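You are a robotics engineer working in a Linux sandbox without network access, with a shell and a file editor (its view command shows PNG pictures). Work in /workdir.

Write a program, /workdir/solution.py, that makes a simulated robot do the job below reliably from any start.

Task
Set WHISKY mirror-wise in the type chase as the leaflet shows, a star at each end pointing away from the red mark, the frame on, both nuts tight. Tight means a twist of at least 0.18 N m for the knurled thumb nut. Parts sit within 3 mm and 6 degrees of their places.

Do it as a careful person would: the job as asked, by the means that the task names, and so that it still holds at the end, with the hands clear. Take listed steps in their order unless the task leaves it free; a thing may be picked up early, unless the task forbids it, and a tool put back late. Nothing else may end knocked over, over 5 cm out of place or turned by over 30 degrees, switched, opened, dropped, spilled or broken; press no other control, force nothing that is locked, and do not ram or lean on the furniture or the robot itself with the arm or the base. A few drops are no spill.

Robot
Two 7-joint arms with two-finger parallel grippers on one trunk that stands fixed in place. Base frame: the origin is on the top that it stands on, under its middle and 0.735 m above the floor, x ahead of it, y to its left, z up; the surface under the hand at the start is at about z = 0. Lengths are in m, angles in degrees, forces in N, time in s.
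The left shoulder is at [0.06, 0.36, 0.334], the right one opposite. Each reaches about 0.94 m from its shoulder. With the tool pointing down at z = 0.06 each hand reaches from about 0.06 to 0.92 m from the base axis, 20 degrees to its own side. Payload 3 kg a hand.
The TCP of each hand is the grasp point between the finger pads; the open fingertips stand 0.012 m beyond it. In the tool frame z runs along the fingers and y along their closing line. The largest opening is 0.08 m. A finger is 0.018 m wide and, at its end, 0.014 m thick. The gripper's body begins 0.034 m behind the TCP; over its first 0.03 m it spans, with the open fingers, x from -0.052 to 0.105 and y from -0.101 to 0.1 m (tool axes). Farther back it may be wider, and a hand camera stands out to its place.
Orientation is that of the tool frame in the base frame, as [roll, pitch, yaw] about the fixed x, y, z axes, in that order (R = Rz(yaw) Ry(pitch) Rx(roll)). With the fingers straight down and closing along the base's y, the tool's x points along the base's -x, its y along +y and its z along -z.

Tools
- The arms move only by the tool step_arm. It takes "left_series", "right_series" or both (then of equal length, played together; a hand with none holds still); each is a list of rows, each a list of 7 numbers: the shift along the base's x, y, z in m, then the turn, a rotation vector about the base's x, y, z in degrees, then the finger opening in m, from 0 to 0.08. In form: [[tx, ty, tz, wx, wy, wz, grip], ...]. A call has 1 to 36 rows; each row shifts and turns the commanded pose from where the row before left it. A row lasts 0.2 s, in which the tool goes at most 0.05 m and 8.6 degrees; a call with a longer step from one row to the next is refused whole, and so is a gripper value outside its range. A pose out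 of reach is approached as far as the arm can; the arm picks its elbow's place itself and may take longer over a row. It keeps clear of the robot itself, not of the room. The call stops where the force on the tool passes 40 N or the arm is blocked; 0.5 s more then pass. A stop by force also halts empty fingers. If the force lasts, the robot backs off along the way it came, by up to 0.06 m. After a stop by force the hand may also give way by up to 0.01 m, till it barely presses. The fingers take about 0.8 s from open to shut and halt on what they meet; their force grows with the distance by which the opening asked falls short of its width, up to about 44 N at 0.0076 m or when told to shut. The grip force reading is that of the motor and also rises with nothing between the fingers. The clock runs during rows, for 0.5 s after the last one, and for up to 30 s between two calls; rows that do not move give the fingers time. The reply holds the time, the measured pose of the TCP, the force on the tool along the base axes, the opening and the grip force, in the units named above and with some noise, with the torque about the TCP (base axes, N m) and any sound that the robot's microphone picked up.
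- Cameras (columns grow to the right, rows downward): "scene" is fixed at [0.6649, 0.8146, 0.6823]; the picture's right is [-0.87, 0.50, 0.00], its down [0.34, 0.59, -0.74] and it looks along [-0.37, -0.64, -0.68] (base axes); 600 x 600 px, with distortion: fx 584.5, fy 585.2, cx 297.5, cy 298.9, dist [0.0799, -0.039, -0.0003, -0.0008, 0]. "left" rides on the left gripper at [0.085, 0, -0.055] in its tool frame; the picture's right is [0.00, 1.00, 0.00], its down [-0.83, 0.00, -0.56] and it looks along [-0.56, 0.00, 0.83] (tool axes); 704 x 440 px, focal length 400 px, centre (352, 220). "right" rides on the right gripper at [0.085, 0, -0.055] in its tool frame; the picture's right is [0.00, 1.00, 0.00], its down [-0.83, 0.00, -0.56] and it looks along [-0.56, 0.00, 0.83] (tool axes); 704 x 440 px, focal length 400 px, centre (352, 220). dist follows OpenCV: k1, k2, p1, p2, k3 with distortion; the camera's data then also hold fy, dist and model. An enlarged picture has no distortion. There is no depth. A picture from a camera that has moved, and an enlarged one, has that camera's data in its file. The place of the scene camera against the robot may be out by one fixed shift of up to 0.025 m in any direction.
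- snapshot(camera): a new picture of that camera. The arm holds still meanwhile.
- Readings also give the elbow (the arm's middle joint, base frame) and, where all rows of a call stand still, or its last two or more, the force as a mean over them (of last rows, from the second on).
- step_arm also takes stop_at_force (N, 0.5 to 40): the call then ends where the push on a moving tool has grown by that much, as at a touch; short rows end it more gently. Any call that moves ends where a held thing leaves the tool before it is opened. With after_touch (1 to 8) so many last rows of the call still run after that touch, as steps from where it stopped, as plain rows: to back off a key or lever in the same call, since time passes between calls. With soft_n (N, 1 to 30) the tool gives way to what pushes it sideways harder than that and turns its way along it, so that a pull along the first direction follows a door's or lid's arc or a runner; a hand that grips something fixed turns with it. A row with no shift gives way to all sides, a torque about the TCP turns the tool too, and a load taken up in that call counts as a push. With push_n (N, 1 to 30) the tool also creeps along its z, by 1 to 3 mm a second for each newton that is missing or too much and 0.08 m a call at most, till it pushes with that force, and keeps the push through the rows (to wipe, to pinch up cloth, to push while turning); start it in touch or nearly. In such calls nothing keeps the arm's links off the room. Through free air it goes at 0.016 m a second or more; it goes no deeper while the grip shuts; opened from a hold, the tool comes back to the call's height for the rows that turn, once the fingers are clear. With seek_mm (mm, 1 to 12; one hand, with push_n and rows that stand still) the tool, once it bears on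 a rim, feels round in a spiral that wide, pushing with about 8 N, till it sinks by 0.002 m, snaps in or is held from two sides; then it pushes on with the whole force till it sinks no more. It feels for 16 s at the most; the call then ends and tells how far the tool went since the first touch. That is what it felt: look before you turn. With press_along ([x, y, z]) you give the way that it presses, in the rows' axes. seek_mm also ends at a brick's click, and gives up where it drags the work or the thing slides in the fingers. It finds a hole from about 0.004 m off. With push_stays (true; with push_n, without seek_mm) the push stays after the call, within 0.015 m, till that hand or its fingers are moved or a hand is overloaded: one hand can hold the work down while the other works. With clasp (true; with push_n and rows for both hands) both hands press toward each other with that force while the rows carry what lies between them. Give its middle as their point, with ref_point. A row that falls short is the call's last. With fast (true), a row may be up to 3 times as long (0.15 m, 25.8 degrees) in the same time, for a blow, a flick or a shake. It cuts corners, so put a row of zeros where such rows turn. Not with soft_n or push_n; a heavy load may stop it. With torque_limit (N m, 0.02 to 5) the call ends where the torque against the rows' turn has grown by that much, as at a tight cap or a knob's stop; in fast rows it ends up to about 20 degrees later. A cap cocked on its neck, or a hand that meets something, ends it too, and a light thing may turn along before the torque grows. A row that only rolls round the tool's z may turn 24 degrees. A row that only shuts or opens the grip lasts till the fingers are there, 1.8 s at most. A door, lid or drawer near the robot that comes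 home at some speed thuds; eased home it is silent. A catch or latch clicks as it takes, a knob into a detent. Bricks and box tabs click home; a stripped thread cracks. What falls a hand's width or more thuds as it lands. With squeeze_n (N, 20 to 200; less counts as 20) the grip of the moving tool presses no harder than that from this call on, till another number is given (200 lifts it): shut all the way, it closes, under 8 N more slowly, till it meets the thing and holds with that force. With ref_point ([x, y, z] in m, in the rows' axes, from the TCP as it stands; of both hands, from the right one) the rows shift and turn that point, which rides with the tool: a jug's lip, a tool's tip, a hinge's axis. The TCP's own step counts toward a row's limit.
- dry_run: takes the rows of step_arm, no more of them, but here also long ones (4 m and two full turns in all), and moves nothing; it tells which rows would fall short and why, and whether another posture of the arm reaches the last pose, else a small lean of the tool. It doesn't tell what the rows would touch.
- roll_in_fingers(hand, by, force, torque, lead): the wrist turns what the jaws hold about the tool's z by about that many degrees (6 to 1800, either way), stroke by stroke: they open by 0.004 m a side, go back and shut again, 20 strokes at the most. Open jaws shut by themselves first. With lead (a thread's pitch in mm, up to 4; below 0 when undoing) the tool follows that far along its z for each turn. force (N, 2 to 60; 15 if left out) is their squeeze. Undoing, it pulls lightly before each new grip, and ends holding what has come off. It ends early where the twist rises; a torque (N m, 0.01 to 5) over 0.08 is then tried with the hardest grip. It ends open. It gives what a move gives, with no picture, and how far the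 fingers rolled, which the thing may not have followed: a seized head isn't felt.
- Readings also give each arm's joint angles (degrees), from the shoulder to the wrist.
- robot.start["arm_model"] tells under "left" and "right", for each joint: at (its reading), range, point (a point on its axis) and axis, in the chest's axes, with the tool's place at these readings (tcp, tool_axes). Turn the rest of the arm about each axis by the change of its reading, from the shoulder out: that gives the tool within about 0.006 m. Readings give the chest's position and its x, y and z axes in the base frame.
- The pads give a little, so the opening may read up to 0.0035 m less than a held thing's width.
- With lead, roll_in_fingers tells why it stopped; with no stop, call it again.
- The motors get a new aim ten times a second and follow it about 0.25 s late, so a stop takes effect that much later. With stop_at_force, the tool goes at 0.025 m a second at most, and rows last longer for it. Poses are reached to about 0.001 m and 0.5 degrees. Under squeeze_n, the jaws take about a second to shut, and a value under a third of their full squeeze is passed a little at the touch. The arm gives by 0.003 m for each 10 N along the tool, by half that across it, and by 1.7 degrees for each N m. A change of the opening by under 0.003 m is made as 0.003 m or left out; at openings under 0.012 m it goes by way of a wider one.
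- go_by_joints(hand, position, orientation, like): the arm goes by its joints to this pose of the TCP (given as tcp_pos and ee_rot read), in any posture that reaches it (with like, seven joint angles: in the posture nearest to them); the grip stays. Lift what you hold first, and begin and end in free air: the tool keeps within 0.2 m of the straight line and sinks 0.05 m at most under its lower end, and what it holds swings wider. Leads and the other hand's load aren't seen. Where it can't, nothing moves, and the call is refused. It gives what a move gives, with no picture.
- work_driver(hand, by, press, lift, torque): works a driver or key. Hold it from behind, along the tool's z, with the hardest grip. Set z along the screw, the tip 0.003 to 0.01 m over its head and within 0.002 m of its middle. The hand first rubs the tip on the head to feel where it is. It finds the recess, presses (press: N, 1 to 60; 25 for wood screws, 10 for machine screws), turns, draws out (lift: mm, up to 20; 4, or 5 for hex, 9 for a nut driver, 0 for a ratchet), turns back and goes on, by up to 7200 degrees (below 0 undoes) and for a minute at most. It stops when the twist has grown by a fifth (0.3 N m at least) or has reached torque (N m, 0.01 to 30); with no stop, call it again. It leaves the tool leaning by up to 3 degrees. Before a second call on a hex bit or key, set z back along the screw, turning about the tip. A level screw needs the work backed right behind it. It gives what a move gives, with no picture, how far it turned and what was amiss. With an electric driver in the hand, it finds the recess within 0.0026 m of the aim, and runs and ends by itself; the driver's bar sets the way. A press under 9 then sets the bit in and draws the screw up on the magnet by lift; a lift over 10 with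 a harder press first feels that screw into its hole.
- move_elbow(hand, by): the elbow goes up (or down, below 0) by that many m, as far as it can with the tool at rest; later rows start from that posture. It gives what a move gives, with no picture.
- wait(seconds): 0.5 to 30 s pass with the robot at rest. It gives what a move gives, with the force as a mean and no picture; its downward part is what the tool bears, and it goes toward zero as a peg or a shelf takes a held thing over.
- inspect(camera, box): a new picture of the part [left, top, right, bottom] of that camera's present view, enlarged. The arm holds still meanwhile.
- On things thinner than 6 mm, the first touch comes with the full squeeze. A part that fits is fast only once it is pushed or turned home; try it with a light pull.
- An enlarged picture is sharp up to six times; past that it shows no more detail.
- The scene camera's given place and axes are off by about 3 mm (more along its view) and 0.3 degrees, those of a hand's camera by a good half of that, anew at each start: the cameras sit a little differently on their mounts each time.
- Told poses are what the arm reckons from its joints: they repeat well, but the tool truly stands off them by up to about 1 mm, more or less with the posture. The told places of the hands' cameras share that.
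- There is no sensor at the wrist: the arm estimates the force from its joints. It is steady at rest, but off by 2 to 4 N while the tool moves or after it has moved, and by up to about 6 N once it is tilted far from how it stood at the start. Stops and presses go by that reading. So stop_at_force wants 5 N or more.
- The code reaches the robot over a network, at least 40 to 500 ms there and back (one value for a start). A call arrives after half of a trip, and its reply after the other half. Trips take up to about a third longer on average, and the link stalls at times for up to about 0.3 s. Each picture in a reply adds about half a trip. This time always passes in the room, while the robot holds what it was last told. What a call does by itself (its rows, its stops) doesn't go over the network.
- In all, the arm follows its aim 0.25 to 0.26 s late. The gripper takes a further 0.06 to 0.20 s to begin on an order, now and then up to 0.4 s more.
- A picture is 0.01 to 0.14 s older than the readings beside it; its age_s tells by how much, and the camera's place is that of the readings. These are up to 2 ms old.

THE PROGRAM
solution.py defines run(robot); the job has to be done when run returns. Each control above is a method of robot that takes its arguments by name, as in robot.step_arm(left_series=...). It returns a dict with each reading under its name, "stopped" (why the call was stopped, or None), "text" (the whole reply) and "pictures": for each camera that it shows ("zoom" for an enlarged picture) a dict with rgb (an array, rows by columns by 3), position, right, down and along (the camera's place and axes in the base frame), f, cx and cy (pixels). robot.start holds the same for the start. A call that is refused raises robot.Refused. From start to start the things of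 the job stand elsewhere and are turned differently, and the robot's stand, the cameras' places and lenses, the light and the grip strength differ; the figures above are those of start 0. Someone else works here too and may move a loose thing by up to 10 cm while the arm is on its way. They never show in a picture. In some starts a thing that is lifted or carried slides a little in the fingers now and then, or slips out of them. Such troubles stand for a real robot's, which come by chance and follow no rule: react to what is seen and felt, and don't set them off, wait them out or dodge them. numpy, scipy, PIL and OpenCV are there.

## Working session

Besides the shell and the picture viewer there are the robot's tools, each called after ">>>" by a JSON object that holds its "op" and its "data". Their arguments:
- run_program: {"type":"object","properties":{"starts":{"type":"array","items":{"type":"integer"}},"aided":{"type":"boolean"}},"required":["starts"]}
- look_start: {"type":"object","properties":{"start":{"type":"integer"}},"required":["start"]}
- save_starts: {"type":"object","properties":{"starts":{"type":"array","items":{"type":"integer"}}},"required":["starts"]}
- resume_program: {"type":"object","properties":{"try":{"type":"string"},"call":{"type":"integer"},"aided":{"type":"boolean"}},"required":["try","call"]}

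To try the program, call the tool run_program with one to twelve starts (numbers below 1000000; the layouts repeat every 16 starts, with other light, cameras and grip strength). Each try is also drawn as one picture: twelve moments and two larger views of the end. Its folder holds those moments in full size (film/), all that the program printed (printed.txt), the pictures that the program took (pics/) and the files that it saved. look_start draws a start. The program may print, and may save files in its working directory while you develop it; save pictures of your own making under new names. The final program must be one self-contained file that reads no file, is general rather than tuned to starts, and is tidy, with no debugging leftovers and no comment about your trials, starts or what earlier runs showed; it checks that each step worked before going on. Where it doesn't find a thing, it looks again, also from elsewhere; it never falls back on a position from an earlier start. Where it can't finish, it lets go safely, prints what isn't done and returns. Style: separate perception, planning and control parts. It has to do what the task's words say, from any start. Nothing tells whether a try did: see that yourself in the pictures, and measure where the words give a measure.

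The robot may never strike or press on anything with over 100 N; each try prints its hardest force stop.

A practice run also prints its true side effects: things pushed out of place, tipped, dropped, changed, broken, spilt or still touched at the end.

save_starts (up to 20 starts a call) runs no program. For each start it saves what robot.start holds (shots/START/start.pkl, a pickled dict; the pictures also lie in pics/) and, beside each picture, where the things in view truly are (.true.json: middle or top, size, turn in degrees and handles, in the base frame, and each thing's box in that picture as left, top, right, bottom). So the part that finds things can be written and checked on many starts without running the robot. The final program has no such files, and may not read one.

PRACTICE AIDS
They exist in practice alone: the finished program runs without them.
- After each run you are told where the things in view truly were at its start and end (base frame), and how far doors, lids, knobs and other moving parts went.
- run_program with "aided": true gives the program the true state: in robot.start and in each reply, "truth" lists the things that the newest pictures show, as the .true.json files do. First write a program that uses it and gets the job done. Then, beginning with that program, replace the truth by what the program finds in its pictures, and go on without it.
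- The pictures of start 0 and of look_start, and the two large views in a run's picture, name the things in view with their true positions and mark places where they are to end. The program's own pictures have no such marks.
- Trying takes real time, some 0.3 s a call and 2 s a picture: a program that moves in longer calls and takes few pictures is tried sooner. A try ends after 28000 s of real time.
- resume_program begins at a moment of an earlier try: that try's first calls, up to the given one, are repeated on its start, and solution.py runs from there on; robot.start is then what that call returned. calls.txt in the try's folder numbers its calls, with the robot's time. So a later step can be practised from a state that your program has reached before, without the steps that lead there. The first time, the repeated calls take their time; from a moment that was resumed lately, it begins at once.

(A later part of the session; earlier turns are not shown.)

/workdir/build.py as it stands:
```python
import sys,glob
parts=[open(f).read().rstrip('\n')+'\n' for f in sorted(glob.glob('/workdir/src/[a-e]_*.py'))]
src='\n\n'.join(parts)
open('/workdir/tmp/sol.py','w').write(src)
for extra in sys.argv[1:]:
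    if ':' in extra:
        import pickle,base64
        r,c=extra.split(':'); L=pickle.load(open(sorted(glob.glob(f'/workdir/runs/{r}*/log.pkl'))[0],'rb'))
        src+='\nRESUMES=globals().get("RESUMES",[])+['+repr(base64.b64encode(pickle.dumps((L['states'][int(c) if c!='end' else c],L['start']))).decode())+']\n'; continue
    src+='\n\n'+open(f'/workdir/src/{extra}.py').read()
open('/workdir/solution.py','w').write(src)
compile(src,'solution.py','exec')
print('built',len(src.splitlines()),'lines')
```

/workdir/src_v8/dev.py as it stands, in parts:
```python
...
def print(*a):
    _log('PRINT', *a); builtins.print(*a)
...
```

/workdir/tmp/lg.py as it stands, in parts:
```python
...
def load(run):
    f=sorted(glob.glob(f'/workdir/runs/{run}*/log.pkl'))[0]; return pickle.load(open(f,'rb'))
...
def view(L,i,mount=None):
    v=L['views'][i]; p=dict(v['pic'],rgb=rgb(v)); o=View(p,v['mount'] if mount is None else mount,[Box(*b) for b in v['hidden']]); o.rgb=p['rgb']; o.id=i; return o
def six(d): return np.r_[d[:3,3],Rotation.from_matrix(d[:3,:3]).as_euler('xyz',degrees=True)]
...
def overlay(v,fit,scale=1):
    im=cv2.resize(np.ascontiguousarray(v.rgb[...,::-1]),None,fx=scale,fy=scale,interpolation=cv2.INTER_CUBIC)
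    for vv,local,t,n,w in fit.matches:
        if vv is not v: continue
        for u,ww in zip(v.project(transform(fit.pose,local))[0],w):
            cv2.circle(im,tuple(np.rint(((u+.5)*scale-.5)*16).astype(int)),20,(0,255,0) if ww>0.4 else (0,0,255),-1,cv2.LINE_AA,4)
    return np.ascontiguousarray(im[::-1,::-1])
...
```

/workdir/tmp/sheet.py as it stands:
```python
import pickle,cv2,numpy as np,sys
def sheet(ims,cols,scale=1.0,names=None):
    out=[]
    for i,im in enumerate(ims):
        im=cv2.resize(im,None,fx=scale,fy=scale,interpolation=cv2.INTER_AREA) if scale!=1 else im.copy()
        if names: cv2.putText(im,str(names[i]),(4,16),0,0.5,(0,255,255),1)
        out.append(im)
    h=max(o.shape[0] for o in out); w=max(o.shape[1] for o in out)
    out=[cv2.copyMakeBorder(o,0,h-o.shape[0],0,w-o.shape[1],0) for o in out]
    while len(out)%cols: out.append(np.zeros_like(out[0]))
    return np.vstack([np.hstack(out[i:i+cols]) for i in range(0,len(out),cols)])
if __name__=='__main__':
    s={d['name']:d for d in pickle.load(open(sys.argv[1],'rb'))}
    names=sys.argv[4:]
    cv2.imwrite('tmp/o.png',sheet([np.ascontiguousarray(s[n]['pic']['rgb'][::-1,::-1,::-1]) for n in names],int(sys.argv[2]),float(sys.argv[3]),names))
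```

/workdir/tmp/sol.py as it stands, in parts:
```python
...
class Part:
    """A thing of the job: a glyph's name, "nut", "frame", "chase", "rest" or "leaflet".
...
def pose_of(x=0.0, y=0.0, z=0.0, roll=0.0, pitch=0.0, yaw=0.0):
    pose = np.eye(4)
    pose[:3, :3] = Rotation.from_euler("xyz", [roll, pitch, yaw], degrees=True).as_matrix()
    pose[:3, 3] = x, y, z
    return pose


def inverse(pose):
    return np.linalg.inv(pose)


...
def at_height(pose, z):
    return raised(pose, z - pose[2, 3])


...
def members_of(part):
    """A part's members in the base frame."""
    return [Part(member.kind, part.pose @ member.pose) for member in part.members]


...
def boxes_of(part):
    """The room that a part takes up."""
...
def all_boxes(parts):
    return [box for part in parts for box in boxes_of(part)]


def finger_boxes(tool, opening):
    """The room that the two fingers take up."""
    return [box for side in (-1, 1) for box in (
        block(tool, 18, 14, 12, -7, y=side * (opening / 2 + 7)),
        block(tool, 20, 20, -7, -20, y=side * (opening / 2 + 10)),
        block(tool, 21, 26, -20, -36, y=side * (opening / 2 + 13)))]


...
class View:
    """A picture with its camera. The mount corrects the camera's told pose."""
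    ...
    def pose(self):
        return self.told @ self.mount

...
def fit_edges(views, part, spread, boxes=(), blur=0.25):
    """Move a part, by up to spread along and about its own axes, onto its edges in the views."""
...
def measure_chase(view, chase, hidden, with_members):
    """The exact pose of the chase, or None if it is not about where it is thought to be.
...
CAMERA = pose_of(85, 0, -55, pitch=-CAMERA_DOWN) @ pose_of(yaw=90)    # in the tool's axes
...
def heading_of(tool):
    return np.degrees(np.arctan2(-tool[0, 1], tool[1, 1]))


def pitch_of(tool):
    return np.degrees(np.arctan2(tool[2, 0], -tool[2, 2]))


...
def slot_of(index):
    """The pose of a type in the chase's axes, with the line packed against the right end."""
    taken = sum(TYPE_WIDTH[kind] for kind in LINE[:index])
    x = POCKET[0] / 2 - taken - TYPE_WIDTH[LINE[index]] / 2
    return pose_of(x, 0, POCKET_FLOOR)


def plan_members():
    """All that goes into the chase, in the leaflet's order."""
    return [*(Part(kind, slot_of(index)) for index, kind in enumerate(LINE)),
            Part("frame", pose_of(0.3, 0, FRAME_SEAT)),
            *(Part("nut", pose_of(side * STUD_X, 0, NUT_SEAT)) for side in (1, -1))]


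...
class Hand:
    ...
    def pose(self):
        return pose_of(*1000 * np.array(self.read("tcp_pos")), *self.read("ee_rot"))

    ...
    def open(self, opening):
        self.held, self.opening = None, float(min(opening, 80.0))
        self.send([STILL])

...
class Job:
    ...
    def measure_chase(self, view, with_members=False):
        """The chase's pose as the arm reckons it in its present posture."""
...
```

View /workdir/tmp/o.png

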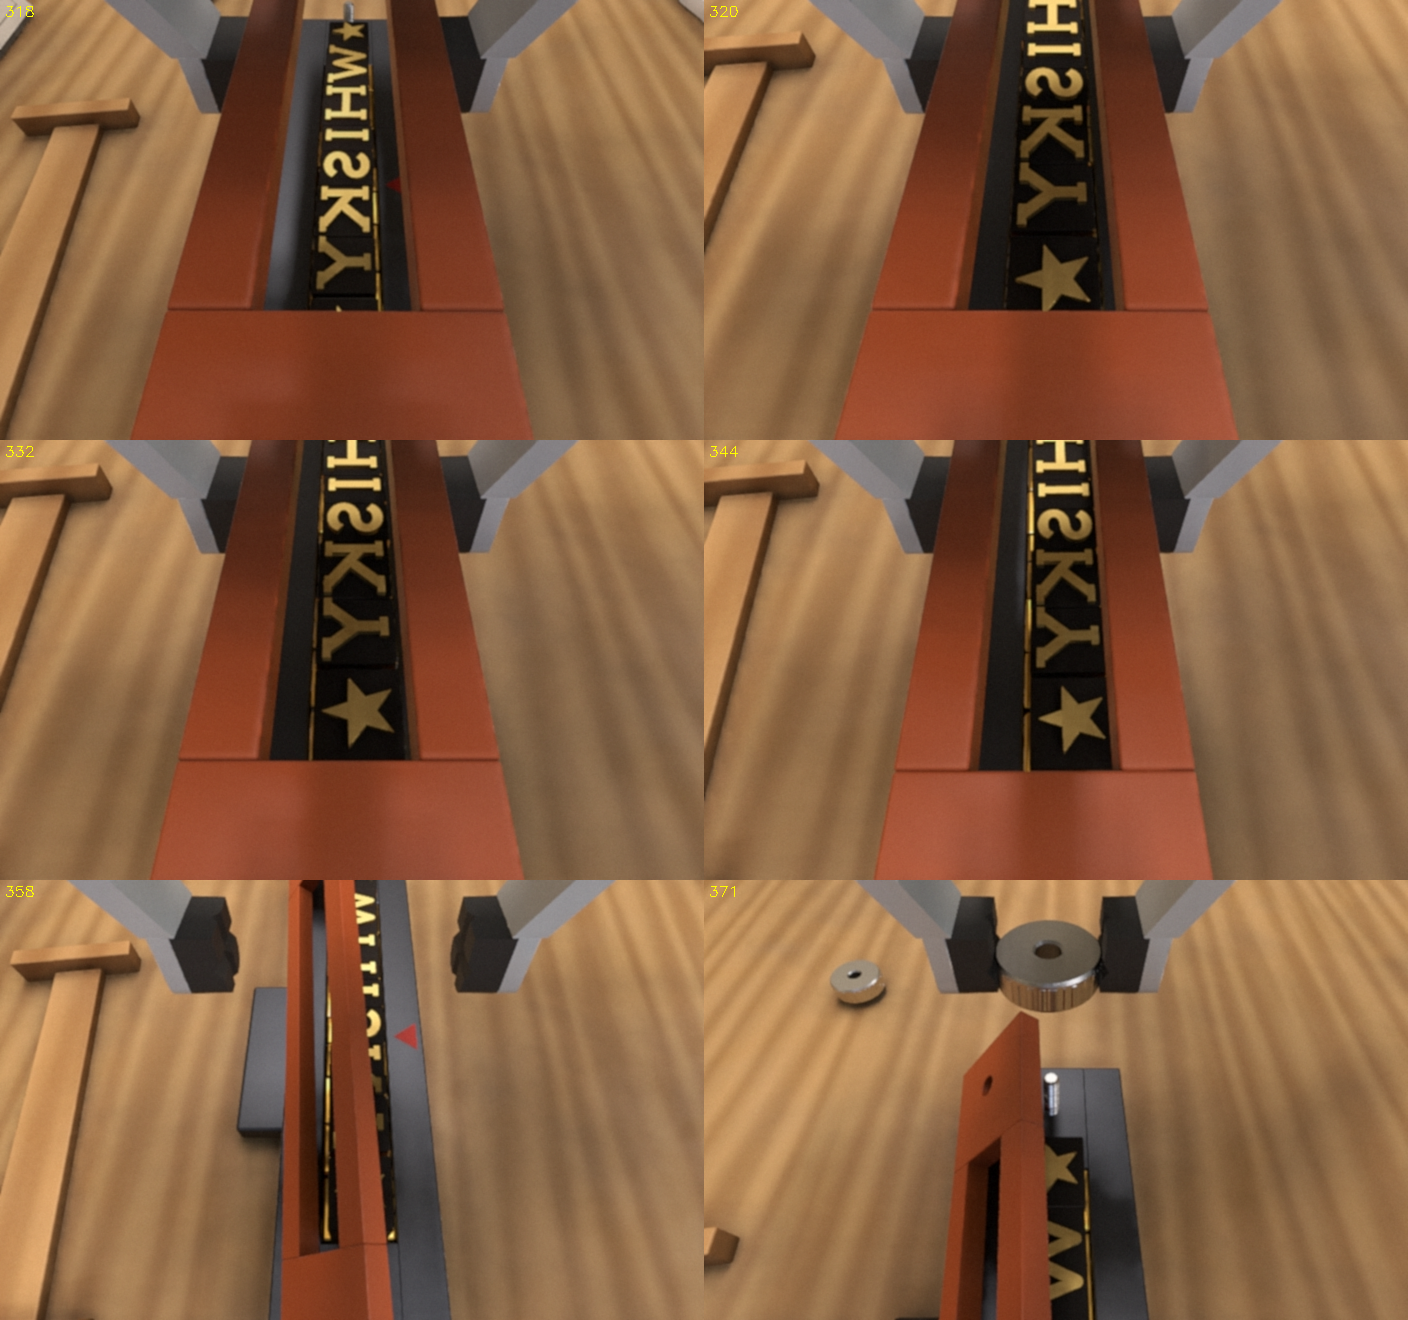

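```bash
cd /workdir; python3 build.py; grep -n snapshot runs/046_start82/calls.txt | awk '{printf "%s ", $0}' | sed 's/ s snapshot//g' | cut -c1-1500; echo; ls runs/046_start82/pics | grep png | grep -v zoom| tr '\n' ' '; echo; sed -n 228,303p runs/046_start82/calls.txt | awk '{printf "%s:%s:%s ", $1,$2,$4}'; echo; grep -n "check_line" runs/047_start82/log.txt | head -3
```

```text
built 2198 lines
5:5 7.2 26:26 33.9 29:29 37.4 32:32 40.8 35:35 50.2 42:42 62.1 44:44 65.0 51:51 75.6 56:56 89.6 59:59 93.0 63:63 97.7 66:66 101.5 73:73 113.3 75:75 116.3 87:87 135.7 91:91 146.7 96:96 154.3 112:112 189.7 120:120 201.9 122:122 204.9 129:129 215.8 135:135 233.8 144:144 249.9 146:146 252.9 157:157 270.9 160:160 279.2 168:168 292.9 170:170 295.9 176:176 305.1 181:181 320.3 188:188 330.2 190:190 333.2 202:202 351.6 207:207 365.4 215:215 379.1 217:217 382.1 223:223 391.6 226:226 398.8 231:231 406.9 240:240 426.2 249:249 440.2 251:251 443.2 261:261 458.4 264:264 464.8 269:269 479.6 277:277 492.3 279:279 495.2 290:290 513.8 301:301 533.7 314:314 555.9 317:317 585.2 326:326 599.0 329:329 602.7 340:340 621.3 361:361 666.3 368:368 677.8 371:371 681.5 381:381 699.3 402:402 742.2 409:409 753.7 412:412 757.3 423:423 775.6 444:444 818.9 453:453 833.6 456:456 837.2 467:467 856.2 488:488 901.7 495:495 913.4 498:498 917.1 508:508 935.1 530:530 980.5 537:537 992.0 539:539 994.1 545:545 1003.4 549:549 1008.7 552:552 1010.8 566:566 1050.8 580:580 1080.6 594:594 1112.7 608:608 1144.3 622:622 1174.7 633:633 1234.9 638:638 1252.0 647:647 1267.0 649:649 1269.2 653:653 1275.2 657:657 1280.4 660:660 1283.2 674:674 1322.8 688:688 1353.6 702:702 1383.2 716:716 1411.3 730:730 1439.0 738:738 1453.7 747:747 1511.7 

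000_left.png 000_right.png 000_scene.png 006_left.png 030_left.png 034_left.png 037_left.png 041_left.png 050_left.png 053_left.png 061_left.png 068_right.png 072_right.png 077_right.png 080_right.png 089_right.png 092_right.png 106_right.png 111_right.png 117_right.png 137_left.png 146_left.png 148_left.png 156_left.png 163_right.png 173_right.png 176_right.png 188_right.png 191_right.png 200_right.png 202_right.png 209_right.png 215_left.png 222_left.png 224_left.png 237_left.png 243_right.png 251_right.png 254_right.png 260_right.png 263_right.png 269_right.png 279_right.png 288_right.png 290_right.png 301_right.png 304_right.png 310_left.png 318_left.png 320_left.png 332_left.png 344_left.png 358_left.png 362_left.png 371_left.png 374_left.png 386_left.png 408_left.png 415_left.png 418_left.png 429_left.png 451_left.png 458_left.png 461_left.png 472_left.png 494_left.png 504_left.png 507_left.png 518_left.png 540_left.png 548_left.png 551_left.png 561_left.png 584_left.png 591_left.png 593_left.png 599_left.png 603_left.png 606_left.png 621_left.png 635_left.png 650_left.png 665_left.png 679_left.png 691_left.png 696_left.png 706_left.png 708_left.png 712_left.png 716_left.png 719_left.png 733_left.png 748_left.png 762_left.png 777_left.png 791_left.png 799_left.png 809_left.png 
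228:403.4:step_arm 229:404.8:step_arm 230:406.8:step_arm 231:406.9:snapshot 232:407.2:dry_run 233:410.0:step_arm 234:413.2:step_arm 235:415.4:step_arm 236:417.4:step_arm 237:419.4:step_arm 238:422.5:dry_run 239:426.1:step_arm 240:426.2:snapshot 241:428.1:step_arm 242:430.7:step_arm 243:432.2:step_arm 244:433.8:step_arm 245:435.0:step_arm 246:437.0:step_arm 247:437.1:dry_run 248:440.1:step_arm 249:440.2:snapshot 250:443.1:step_arm 251:443.2:snapshot 252:445.1:step_arm 253:447.9:step_arm 254:449.5:step_arm 255:451.1:step_arm 256:452.6:step_arm 257:454.2:step_arm 258:455.6:step_arm 259:456.6:step_arm 260:458.4:step_arm 261:458.4:snapshot 262:458.8:dry_run 263:464.7:step_arm 264:464.8:snapshot 265:468.8:dry_run 266:473.4:step_arm 267:473.5:dry_run 268:479.5:step_arm 269:479.6:snapshot 270:481.8:step_arm 271:485.0:step_arm 272:486.6:step_arm 273:488.0:step_arm 274:490.1:step_arm 275:490.3:dry_run 276:492.3:step_arm 277:492.3:snapshot 278:495.1:step_arm 279:495.2:snapshot 280:497.0:step_arm 281:498.6:step_arm 282:500.2:step_arm 283:501.8:step_arm 284:503.3:step_arm 285:504.9:step_arm 286:506.5:step_arm 287:508.1:step_arm 288:511.5:step_arm 289:513.7:step_arm 290:513.8:snapshot 291:515.6:step_arm 292:517.2:step_arm 293:518.8:step_arm 294:520.4:step_arm 295:522.0:step_arm 296:523.5:step_arm 297:525.1:step_arm 298:526.7:step_arm 299:531.0:step_arm 300:533.5:step_arm 301:533.7:snapshot 302:535.6:step_arm 303:537.2:step_arm 
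350:#310 view 52 look<check_line<set_frame f400
351:   fit79 chase measure_chase<measure_chase<check_line move [-1.29  0.15 -0.35 -0.   -0.    0.  ] support [0.77 0.75 0.79 0.73 0.85 0.83] truth -1.5 -0.1 -0.4 yaw -0.0 tilt 0
352:   fit80 star measure_member<check_line<set_frame move [ 0.69  0.07 -0.    0.    0.    0.01] support [0.53 0.84 0.48 0.84 0.51 0.35] truth -1.3 -0.4 -0.4 yaw -0.0 tilt 0
```

```bash
cd /workdir; n=$(grep -n "check_line" runs/047_start82/log.txt | head -1 | cut -d: -f1); sed -n "$((n-2)),$((n+75))p" runs/047_start82/log.txt | sed 's/q\[[^]]*\]//' | cut -c1-230; cat build.py
```

```text
   fit78 star measure_member<let_go<seat_type move [-0.05 -0.41 -0.    0.   -0.   -0.39] support [0.36 0.65 0.39 0.58 0.27 0.35] truth 0.3 -0.2 0.4 yaw -0.4 tilt 0
#309 530s r follow<go_by<travel n27 [371.8 217.2 109.7] h44.8 p-0.2 F[-0.4, -0.9, -0.5] Tz-0.01 w80.1   
#310 view 52 look<check_line<set_frame f400
   fit79 chase measure_chase<measure_chase<check_line move [-1.29  0.15 -0.35 -0.   -0.    0.  ] support [0.77 0.75 0.79 0.73 0.85 0.83] truth -1.5 -0.1 -0.4 yaw -0.0 tilt 0
   fit80 star measure_member<check_line<set_frame move [ 0.69  0.07 -0.    0.    0.    0.01] support [0.53 0.84 0.48 0.84 0.51 0.35] truth -1.3 -0.4 -0.4 yaw -0.0 tilt 0
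   fit81 W measure_member<check_line<set_frame move [ 0.94  0.23  0.    0.    0.   -0.22] support [0.46 0.74 0.43 0.71 0.49 0.4 ] truth -1.1 0.4 -0.4 yaw -0.3 tilt 0
   fit82 H measure_member<check_line<set_frame move [ 1.03  0.4   0.   -0.    0.    0.2 ] support [0.37 0.69 0.39 0.69 0.34 0.28] truth -1.9 -0.1 -0.4 yaw 0.2 tilt 0
   fit83 I measure_member<check_line<set_frame move [ 1.   -0.15  0.    0.    0.    0.2 ] support [0.36 0.65 0.38 0.6  0.31 0.13] truth -1.5 -0.6 -0.4 yaw 0.2 tilt 0
   fit84 S measure_member<check_line<set_frame move [ 0.97  0.16  0.   -0.    0.    1.09] support [0.32 0.62 0.34 0.62 0.27 0.11] truth 1.6 0.3 -0.4 yaw 1.0 tilt 0
   fit85 K measure_member<check_line<set_frame move [ 1.13 -0.32  0.    0.    0.    0.24] support [0.31 0.56 0.32 0.53 0.31 0.25] truth -1.7 -0.0 -0.4 yaw 0.2 tilt 0
   fit86 Y measure_member<check_line<set_frame move [-1.06  0.25  0.   -0.    0.    0.57] support [0.42 0.63 0.43 0.64 0.33 0.21] truth -4.2 -0.2 -0.4 yaw 0.5 tilt 0
   fit87 star measure_member<check_line<set_frame move [-0.54 -0.22 -0.    0.   -0.    0.14] support [0.43 0.74 0.48 0.74 0.24 0.28] truth -2.0 0.1 -0.4 yaw 0.1 tilt 0
#312 545s r follow<go_by<travel n20 [ 359.1 -220.4  479.1] h25.2 p0.1 F[-1.3, -1.3, -1.0] Tz-0.11 w80.1   
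#314 551s l follow<go_by<travel n27 [520.2 172.5  99.8] h-127.7 p0.3 F[2.0, 0.5, -0.5] Tz-0.1 w59.7   
#316 view 53 look<take<take_any f400
   fit88 frame measure_upright<take<take_any move [ 0.44 -0.95  0.   -0.   -0.    0.03] support [0.45 0.6  0.71 0.5  0.72 0.64] truth -0.4 0.5 0.0 yaw 0.2 tilt 0
#317 555s l follow<take<take_any n4 [519.  172.8  70.4] h-127.7 p-0.1 F[-0.4, 0.4, -0.3] Tz-0.08 w59.7   
#318 557s l feel_to<take<take_any n11 [519.1 172.6  26.9] h-127.8 p-0.1 F[0.7, 0.7, 1.3] Tz-0.08 w59.7   
#319 559s l settle<take<take_any n5 [519.1 172.4  28. ] h-127.7 p-0.1 F[0.9, 0.8, -0.6] Tz-0.11 w59.7   
#320 561s l shut<take<take_any n2 [519.1 172.3  27.9] h-128.2 p-0.1 F[0.3, -0.2, -0.7] Tz-0.1 w43.8   
#321 563s l lift<take<take_any n7 [518.7 173.4 100.1] h-128.2 p-0.1 F[1.8, 1.0, -1.8] Tz-0.21 w43.8  load@chase [-28.41 136.89  86.14  -0.    -0.1    6.85] 
#323 565s l follow<go_by<travel n7 [403.8 248.  100. ] h-134.7 p0.1 F[1.7, 0.0, -3.1] Tz-0.05 w43.8  load@chase [ 0.3   0.5  85.96  0.3   0.1   0.35] 
#324 view 54 look<aim<set_frame f400
   fit89 frame measure_load<aim<set_frame move [-0.31  0.65 -0.14 -0.06  0.1   0.49] support [0.81 0.72 0.74 0.22 0.76 0.69] truth -0.8 0.7 0.8 yaw -0.2 tilt 0
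   fit90 chase measure_chase<measure_chase<aim move [ 1.87  0.6  -0.02  0.   -0.    0.21] support [0.29 0.46 0.36 0.51 0.43 0.49] truth 0.4 0.5 -0.0 yaw 0.2 tilt 0
#325 568s l feel_to<set_frame<fit n9 [402.4 246.4  66.7] h-135.7 p0.1 F[-0.6, -0.8, -3.6] Tz-0.02 w43.8  load@chase [ 0.25  0.18 52.52 -0.26  0.2  -0.38] 
#326 view 55 look<aim<set_frame f400
   fit91 frame measure_load<aim<set_frame move [-0.22 -0.28  0.49 -0.22 -0.14  0.  ] support [0.88 0.68 0.72 0.2  0.79 0.72] truth -0.3 0.1 1.0 yaw -0.2 tilt 0
   fit92 chase measure_chase<measure_chase<aim move [-0.54 -0.31  0.43  0.   -0.   -0.02] support [0.28 0.45 0.29 0.47 0.27 0.46] truth -0.2 0.2 0.4 yaw 0.1 tilt 0
#327 570s l settle<set_frame<fit n5 [402.9 246.7  63.9] h-135.3 p-0.0 F[0.7, 0.1, -2.5] Tz0.02 w43.8  load@chase [ 0.02  0.61 50.25 -0.08 -0.04  0.04] 
#328 571s l settle<set_frame<fit n5 [402.3 246.9  63.5] h-135.4 p0.1 F[0.5, 0.1, -1.3] Tz0.0 w43.8  load@chase [ 0.28  0.   49.81 -0.08  0.06 -0.06] 
#329 573s l settle<set_frame<fit n5 [402.3 247.   63.5] h-135.4 p0.0 F[0.5, 0.1, -1.3] Tz0.02 w43.8  load@chase [ 0.24 -0.07 49.85 -0.08 -0.04 -0.06] 
#330 574s l settle<set_frame<fit n5 [402.1 246.8  62.7] h-135.4 p0.0 F[-0.5, 0.4, -1.7] Tz-0.02 w43.8  load@chase [ 0.52 -0.07 49.05 -0.08 -0.04 -0.06] 
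#331 578s l feel_to<set_frame<fit n18 [402.2 246.9  39.8] h-135.3 p0.1 F[-0.8, 0.2, -2.3] Tz-0.06 w43.8  load@chase [ 0.35 -0.03 26.11 -0.08  0.06  0.04] 
#332 580s l feel_to<set_frame<fit n8 [402.4 246.4  36.6] h-135.3 p-0.0 F[-0.1, -0.6, -0.7] Tz-0.03 w43.8  load@chase [ 0.59  0.46 22.95 -0.08 -0.04  0.04] stopped in row 7 (left hand): the force on the tool changed by as much as w
#333 582s l open<let_go<set_frame n1 [402.3 246.7  36.5] h-135.3 p0.1 F[2.4, 1.0, -0.6] Tz-0.03 w57.6   
#334 583s l lift<let_go<set_frame n6 [402.  246.7  99.7] h-135.3 p0.1 F[0.8, -1.1, -2.5] Tz0.01 w57.6   
#335 view 56 look<let_go<set_frame f400
   fit93 chase measure_chase<measure_chase<let_go move [ 0.58 -0.06  0.12  0.    0.   -0.06] support [0.29 0.54 0.41 0.42 0.3  0.63] truth 0.4 0.2 0.1 yaw 0.1 tilt 0
   fit94 frame measure_member<let_go<set_frame move [ 0.64  0.18  0.    0.   -0.   -0.04] support [0.29 0.79 0.78 0.56 0.81 0.8 ] truth 0.6 -0.0 -0.4 yaw 0.0 tilt 0
#337 606s l follow<go_by<travel n9 [351.5  41.4 100.2] h-90.2 p0.3 F[0.8, -0.3, -2.3] Tz-0.15 w44.7   
#338 view 57 look<take<take_any f400
   fit95 nut measure_upright<take<take_any move [-1.35 -1.06 -0.   -0.    0.    0.  ] support [0.68 0.48 0.68 0.29 0.42 0.  ] truth -0.5 -0.6 -0.0 yaw 1.0 tilt 0
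#339 608s l follow<take<take_any n4 [350.6  43.7  70. ] h-89.7 p-0.4 F[-0.4, 1.1, 1.3] Tz-0.02 w44.7   
#340 611s l feel_to<take<take_any n13 [351.2  42.4  15.5] h-90.1 p0.1 F[2.2, 0.5, -0.4] Tz-0.04 w44.7   
#341 613s l settle<take<take_any n5 [351.1  42.4  15.6] h-90.1 p0.1 F[2.2, 0.5, -0.4] Tz-0.03 w44.7   
#342 614s l shut<take<take_any n2 [351.1  42.4  15.5] h-90.1 p0.1 F[2.2, 0.6, -0.4] Tz-0.03 w25.5   
#343 616s l lift<take<take_any n8 [350.4  42.8  99.7] h-90.1 p0.1 F[1.6, 1.1, -1.9] Tz0.05 w25.5  load@chase [159.44 107.14  83.9   -0.1    0.1   44.81] 
#345 619s l follow<go_by<travel n9 [307.1 151.1 100.1] h-134.5 p-0.1 F[2.1, 0.4, -1.4] Tz-0.16 w25.5  load@chase [113.34   0.08  84.3    0.1   -0.1    0.41] 
#346 view 58 look<aim<put_on_nut f400
   fit96 nut measure_load<aim<put_on_nut move [-0.58  0.25  0.6   0.   -0.17 -0.  ] support [0.75 0.62 0.79 0.4  0.51 0.  ] truth 0.3 0.3 0.9 yaw 0.5 tilt 0
   fit97 chase measure_chase<measure_chase<aim move [-0.3  -0.23 -0.06 -0.    0.    0.01] support [0.72 0.88 0.73 0.76 0.81 0.9 ] truth 0.1 -0.1 -0.1 yaw 0.1 tilt 0
#347 621s l feel_to<put_on_nut<fit n7 [306.8 151.4  74. ] h-135.0 p-0.1 F[0.1, 0.3, -1.5] Tz-0.01 w25.5  load@chase [113.06   0.11  58.8    0.1   -0.27  -0.1 ] 
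#348 view 59 look<aim<put_on_nut f400
   fit98 nut measure_load<aim<put_on_nut move [-0.05 -0.49 -0.1   0.    0.02 -0.  ] support [0.76 0.65 0.8  0.41 0.51 0.  ] truth -0.0 -0.1 0.7 yaw -0.0 tilt 0
   fit99 chase measure_chase<measure_chase<aim move [-0.35 -0.14 -0.15 -0.   -0.    0.07] support [0.69 0.88 0.68 0.71 0.81 0.9 ] truth -0.3 -0.2 -0.1 yaw 0.2 tilt 0
#349 623s l feel_to<put_on_nut<fit n6 [307.1 151.7  60.5] h-135.0 p0.4 F[0.4, -0.2, -1.7] Tz-0.02 w25.5  load@chase [112.8   -0.43  45.21  -0.1    0.25  -0.17] 
#350 625s l settle<put_on_nut<fit n5 [307.5 151.4  60. ] h-135.0 p0.4 F[-0.8, 0.6, -0.5] Tz0.0 w25.5  load@chase [112.73   0.06  44.71  -0.1    0.25  -0.17] 
#351 626s l feel_to<put_on_nut<fit n14 [307.4 151.1  57.6] h-135.0 p0.4 F[-0.5, -0.3, 0.7] Tz-0.05 w25.5  load@chase [113.02   0.2   42.31  -0.1    0.25  -0.17] stopped in row 4 (left hand): the force on the tool changed by as muc
#352 632s l seek<put_on_nut<fit n3 [306.8 151.7  52. ] h-134.8 p0.6 F[0.8, 2.6, 0.6] Tz0.03 w25.5  load@chase [112.96  -0.62  36.71  -0.     0.45   0.03] stopped in row 3 (left hand): it sank and bears again, or is held from two s
#353 view 60 look<put_on_nut<fit f400
   fit100 nut measure_load<put_on_nut<fit move [-0.35  0.55  0.57 -0.   -0.07 -0.  ] support [0.72 0.64 0.77 0.41 0.47 0.  ] truth 0.3 -0.8 1.3 yaw 0.2 tilt 0
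#354 634s l twist<put_on_nut<fit n6 [306.7 151.9  51.9] h-174.5 p0.6 F[0.7, -0.2, 0.7] Tz-0.02 w25.5  load@chase [113.     0.37  37.19  -0.     0.38 -39.67] 
#355 635s l open<put_on_nut<fit n1 [306.8 151.9  51.8] h-175.0 p0.6 F[0.0, -0.5, 0.4] Tz0.01 w33.6   
#356 638s l follow<face_nut<put_on_nut n9 [307.  151.8  51.5] h-134.6 p-0.2 F[1.6, 1.1, -1.5] Tz0.05 w33.6   
#357 view 61 look<face_nut<put_on_nut f400
   fit101 chase measure_chase<measure_chase<face_nut move [-0.25  0.13 -0.32  0.   -0.   -0.14] support [0.66 0.85 0.52 0.4  0.57 0.84] truth -0.5 -0.1 -0.3 yaw 0.0 tilt 0
   fit102 nut measure_member<face_nut<put_on_nut move [-0.06  0.01 -0.06 -0.18  0.22 -0.  ] support [0.75 0.69 0.8  0.44 0.48 0.  ] truth 0.7 -0.4 1.1 yaw -5.0 tilt 0
#358 639s l feel_to<face_nut<put_on_nut n4 [307.6 151.9  52.5] h-134.6 p-0.2 F[1.9, 1.4, -0.9] Tz0.06 w33.6   
#359 640s l follow<face_nut<run_nut_down n3 [307.  151.9  53.3] h-135.1 p0.4 F[-0.9, 0.1, -1.9] Tz0.03 w33.6   
#360 view 62 look<face_nut<run_nut_down f400
   fit103 chase measure_chase<measure_chase<face_nut move [ 0.23 -0.09 -0.43  0.   -0.   -0.02] support [0.81 0.91 0.77 0.63 0.86 0.94] truth -0.3 -0.2 -0.4 yaw 0.0 tilt 0
   fit104 nut measure_member<face_nut<run_nut_down move [-0.14  0.01  0.08 -0.19  0.32 -0.  ] support [0.77 0.72 0.81 0.48 0.53 0.  ] truth 0.6 -0.2 1.0 yaw -5.0 tilt 0
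#361 642s l feel_to<face_nut<run_nut_down n3 [307.8 152.7  53.3] h-135.1 p-0.2 F[1.1, -1.0, -2.4] Tz0.01 w33.6   
#362 644s l regrip<run_nut_down<tighten_nut n5 [307.1 152.6  52.6] h-94.9 p-0.2 F[-3.9, 2.2, 1.3] Tz0.01 w26.1   
#363 647s l twist<run_nut_down<tighten_nut n11 [307.9 151.7  52.3] h-175.1 p-0.0 F[-0.5, 0.8, -0.7] Tz-0.02 w26.1   
#364 651s l regrip<run_nut_down<tighten_nut n13 [307.3 152.4  52.7] h-94.9 p-0.1 F[-1.4, 1.9, 2.5] Tz0.05 w26.1   
#365 654s l twist<run_nut_down<tighten_nut n11 [307.9 151.7  52.3] h-175.2 p0.1 F[1.2, -1.3, -1.4] Tz0.03 w26.1   
import sys,glob
parts=[open(f).read().rstrip('\n')+'\n' for f in sorted(glob.glob('/workdir/src/[a-e]_*.py'))]
src='\n\n'.join(parts)
open('/workdir/tmp/sol.py','w').write(src)
for extra in sys.argv[1:]:
    if ':' in extra:
        import pickle,base64
        r,c=extra.split(':'); L=pickle.load(open(sorted(glob.glob(f'/workdir/runs/{r}*/log.pkl'))[0],'rb'))
        src+='\nRESUMES=globals().get("RESUMES",[])+['+repr(base64.b64encode(pickle.dumps((L['states'][int(c) if c!='end' else c],L['start']))).decode())+']\n'; continue
    src+='\n\n'+open(f'/workdir/src/{extra}.py').read()
open('/workdir/solution.py','w').write(src)
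compile(src,'solution.py','exec')
print('built',len(src.splitlines()),'lines')
```

```bash
cd /workdir; cat > tmp/t30.py <<'EOF'
import sys,json; sys.path.insert(0,'/workdir/tmp')
from lg import *
L=load('047'); R='/workdir/runs/046_start82/pics'
st=L['states'][310]; mounts={k:h['mount'] for k,h in st['hands'].items()}
def part(f): return f and Part(f[0], f[1], f[2], tuple(map(part, f[3])), *f[4:])
def pic(n,side,width):
    j=json.load(open(f'{R}/{n:03d}_{side}.json')); p=dict(j); p['rgb']=cv2.imread(f'{R}/{n:03d}_{side}.png')[...,::-1]
    v=View(p,mounts[side]); tool=v.told@inverse(CAMERA); v.hidden_by=finger_boxes(tool,width+1); v.rgb=p['rgb']; return v,tool
if __name__=='__main__':
    print(json.load(open(f'{R}/318_left.json')))
    v0=L['views'][54]; print(six(inverse(v0['tool'])@view(L,54).told), six(CAMERA))
    chase=part(st['chase']); ims=[]
    v,tool=pic(304,'right',80); pose=measure_chase(v,chase,[],False); chase.pose=at_height(pose,0); print('chase',six(pose))
    for i,m in enumerate(chase.members):
        m.pose=slot_of(i)@pose_of(x=-0.5); others=tuple(o for o in chase.members if o is not m); h=Part('chase',pose,members=others)
        f=fit_edges([v],Part(m.kind,pose@m.pose),(1.5,1.5,0,0,0,3),all_boxes([h,*members_of(h)]))
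        if f.support[1]>0.3: m.pose=inverse(pose)@f.pose
        print(m.kind,six(inverse(slot_of(i))@m.pose),f.support)
    c0=chase.pose.copy()
    held=part(L['states'][322]['hands']['left']['held']).pose
    place=plan_members()[8].pose
    for n in (318,320,332,344):
        v,tool=pic(n,'left',43.8)
        for sc in (1,2.5):
            f=fit_edges([v],Part('frame',tool@held),sc*np.array((4,1.5,2,.5,3,1)))
            if min(f.support[:2])>0.3: break
        held=inverse(tool)@f.pose; ims.append(overlay(v,f))
        print(n,'tool',tool[:3,3],heading_of(tool).round(1),pitch_of(tool).round(1),'grip',six(inverse(held)),sc,f.support)
        g=fit_edges([v],chase,(4,4,1.5,0,0,1.5),boxes_of(Part('frame',f.pose))); ims.append(overlay(v,g))
        print('   chase vs first',six(inverse(c0)@g.pose),g.support,'load@chase',six(inverse(g.pose)@f.pose)); chase.pose=at_height(g.pose,0)
        t=g.pose@place@inverse(held); print('   aim',t[:3,3],heading_of(t).round(1),pitch_of(t).round(1))
    cv2.imwrite('/workdir/tmp/o.png',sheet(ims,2,1.0,list('abcdefgh')))
EOF
python3 tmp/t30.py
```

```text
{'position': [0.4646, 0.3092, 0.1538], 'right': [0.7097, -0.7045, -0.0035], 'down': [-0.58, -0.5872, 0.5646], 'along': [-0.3999, -0.3987, -0.8253], 'f': 399.7, 'cx': 352.0, 'cy': 220.0, 'age_s': 0.033}
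[ 85.3    0.38 -53.95 -34.24  -0.02  89.94] [ 85.   0. -55. -34.  -0.  90.]
chase [ 388.36  233.07   -0.25    0.     -0.   -135.09]
star [ 0.18 -0.36 -0.   -0.    0.    0.11] [0.56 0.86 0.55 0.84 0.52 0.37]
W [ 0.47  0.23  0.   -0.    0.   -0.3 ] [0.4  0.76 0.4  0.73 0.41 0.4 ]
H [ 0.45  0.45  0.   -0.    0.    0.14] [0.42 0.71 0.43 0.7  0.41 0.29]
I [ 0.55 -0.19 -0.    0.    0.   -0.11] [0.37 0.71 0.39 0.64 0.31 0.14]
S [ 0.48 -0.16 -0.    0.    0.   -0.02] [0.25 0.68 0.28 0.64 0.2  0.12]
K [ 0.61  0.32 -0.   -0.    0.   -0.22] [0.3  0.53 0.31 0.51 0.28 0.24]
Y [-1.41  0.19  0.    0.    0.    0.38] [0.42 0.67 0.44 0.65 0.33 0.21]
star [-0.69  0.02 -0.   -0.   -0.    0.16] [0.43 0.77 0.48 0.71 0.21 0.27]
318 tool [404.33 248.75  99.36] -134.8 -0.4 grip [ -26.38    1.11   13.5  -179.87   -1.66  179.92] 1 [0.81 0.31 0.23 0.23 0.39 0.26]
   chase vs first [ 2.58  0.42 -0.43 -0.   -0.    0.22] [0.29 0.48 0.32 0.52 0.43 0.5 ] load@chase [ 1.88 -1.21 87.24 -0.08 -2.03  0.15]
   aim [406.01 248.65  35.57] -134.9 1.7
320 tool [405.57 248.23  64.95] -135.0 1.8 grip [ -27.41    3.2    15.72 -179.71   -2.73  179.33] 1 [0.81 0.32 0.24 0.23 0.39 0.27]
   chase vs first [ 1.74  0.41 -0.03 -0.   -0.    0.22] [0.26 0.4  0.26 0.5  0.26 0.43] load@chase [ 3.06 -1.77 49.69  0.28 -0.93  0.54]
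   aim [408.81 248.5   38.19] -135.5 2.7
332 tool [408.46 248.77  66.14] -135.4 3.3 grip [ -27.26    4.01   20.39 -179.59   -6.39  178.93] 1 [0.8  0.39 0.24 0.27 0.39 0.36]
   chase vs first [ 1.72  0.31  0.33  0.   -0.    0.16] [0.27 0.39 0.28 0.51 0.26 0.39] load@chase [ 1.33 -0.88 46.93  0.02 -3.12  0.56]
   aim [409.23 247.89  43.22] -135.9 6.4
344 tool [409.81 247.36  70.21] -135.9 6.3 grip [ -26.3     4.72   25.69 -179.37   -7.48  179.26] 1 [0.84 0.37 0.25 0.23 0.38 0.34]
   chase vs first [ 1.41  0.25  0.17  0.   -0.    0.16] [0.26 0.45 0.25 0.57 0.27 0.36] load@chase [ 0.12  0.12 44.88  0.3  -1.18 -0.33]
   aim [409.23 246.97  48.35] -135.6 7.5
```

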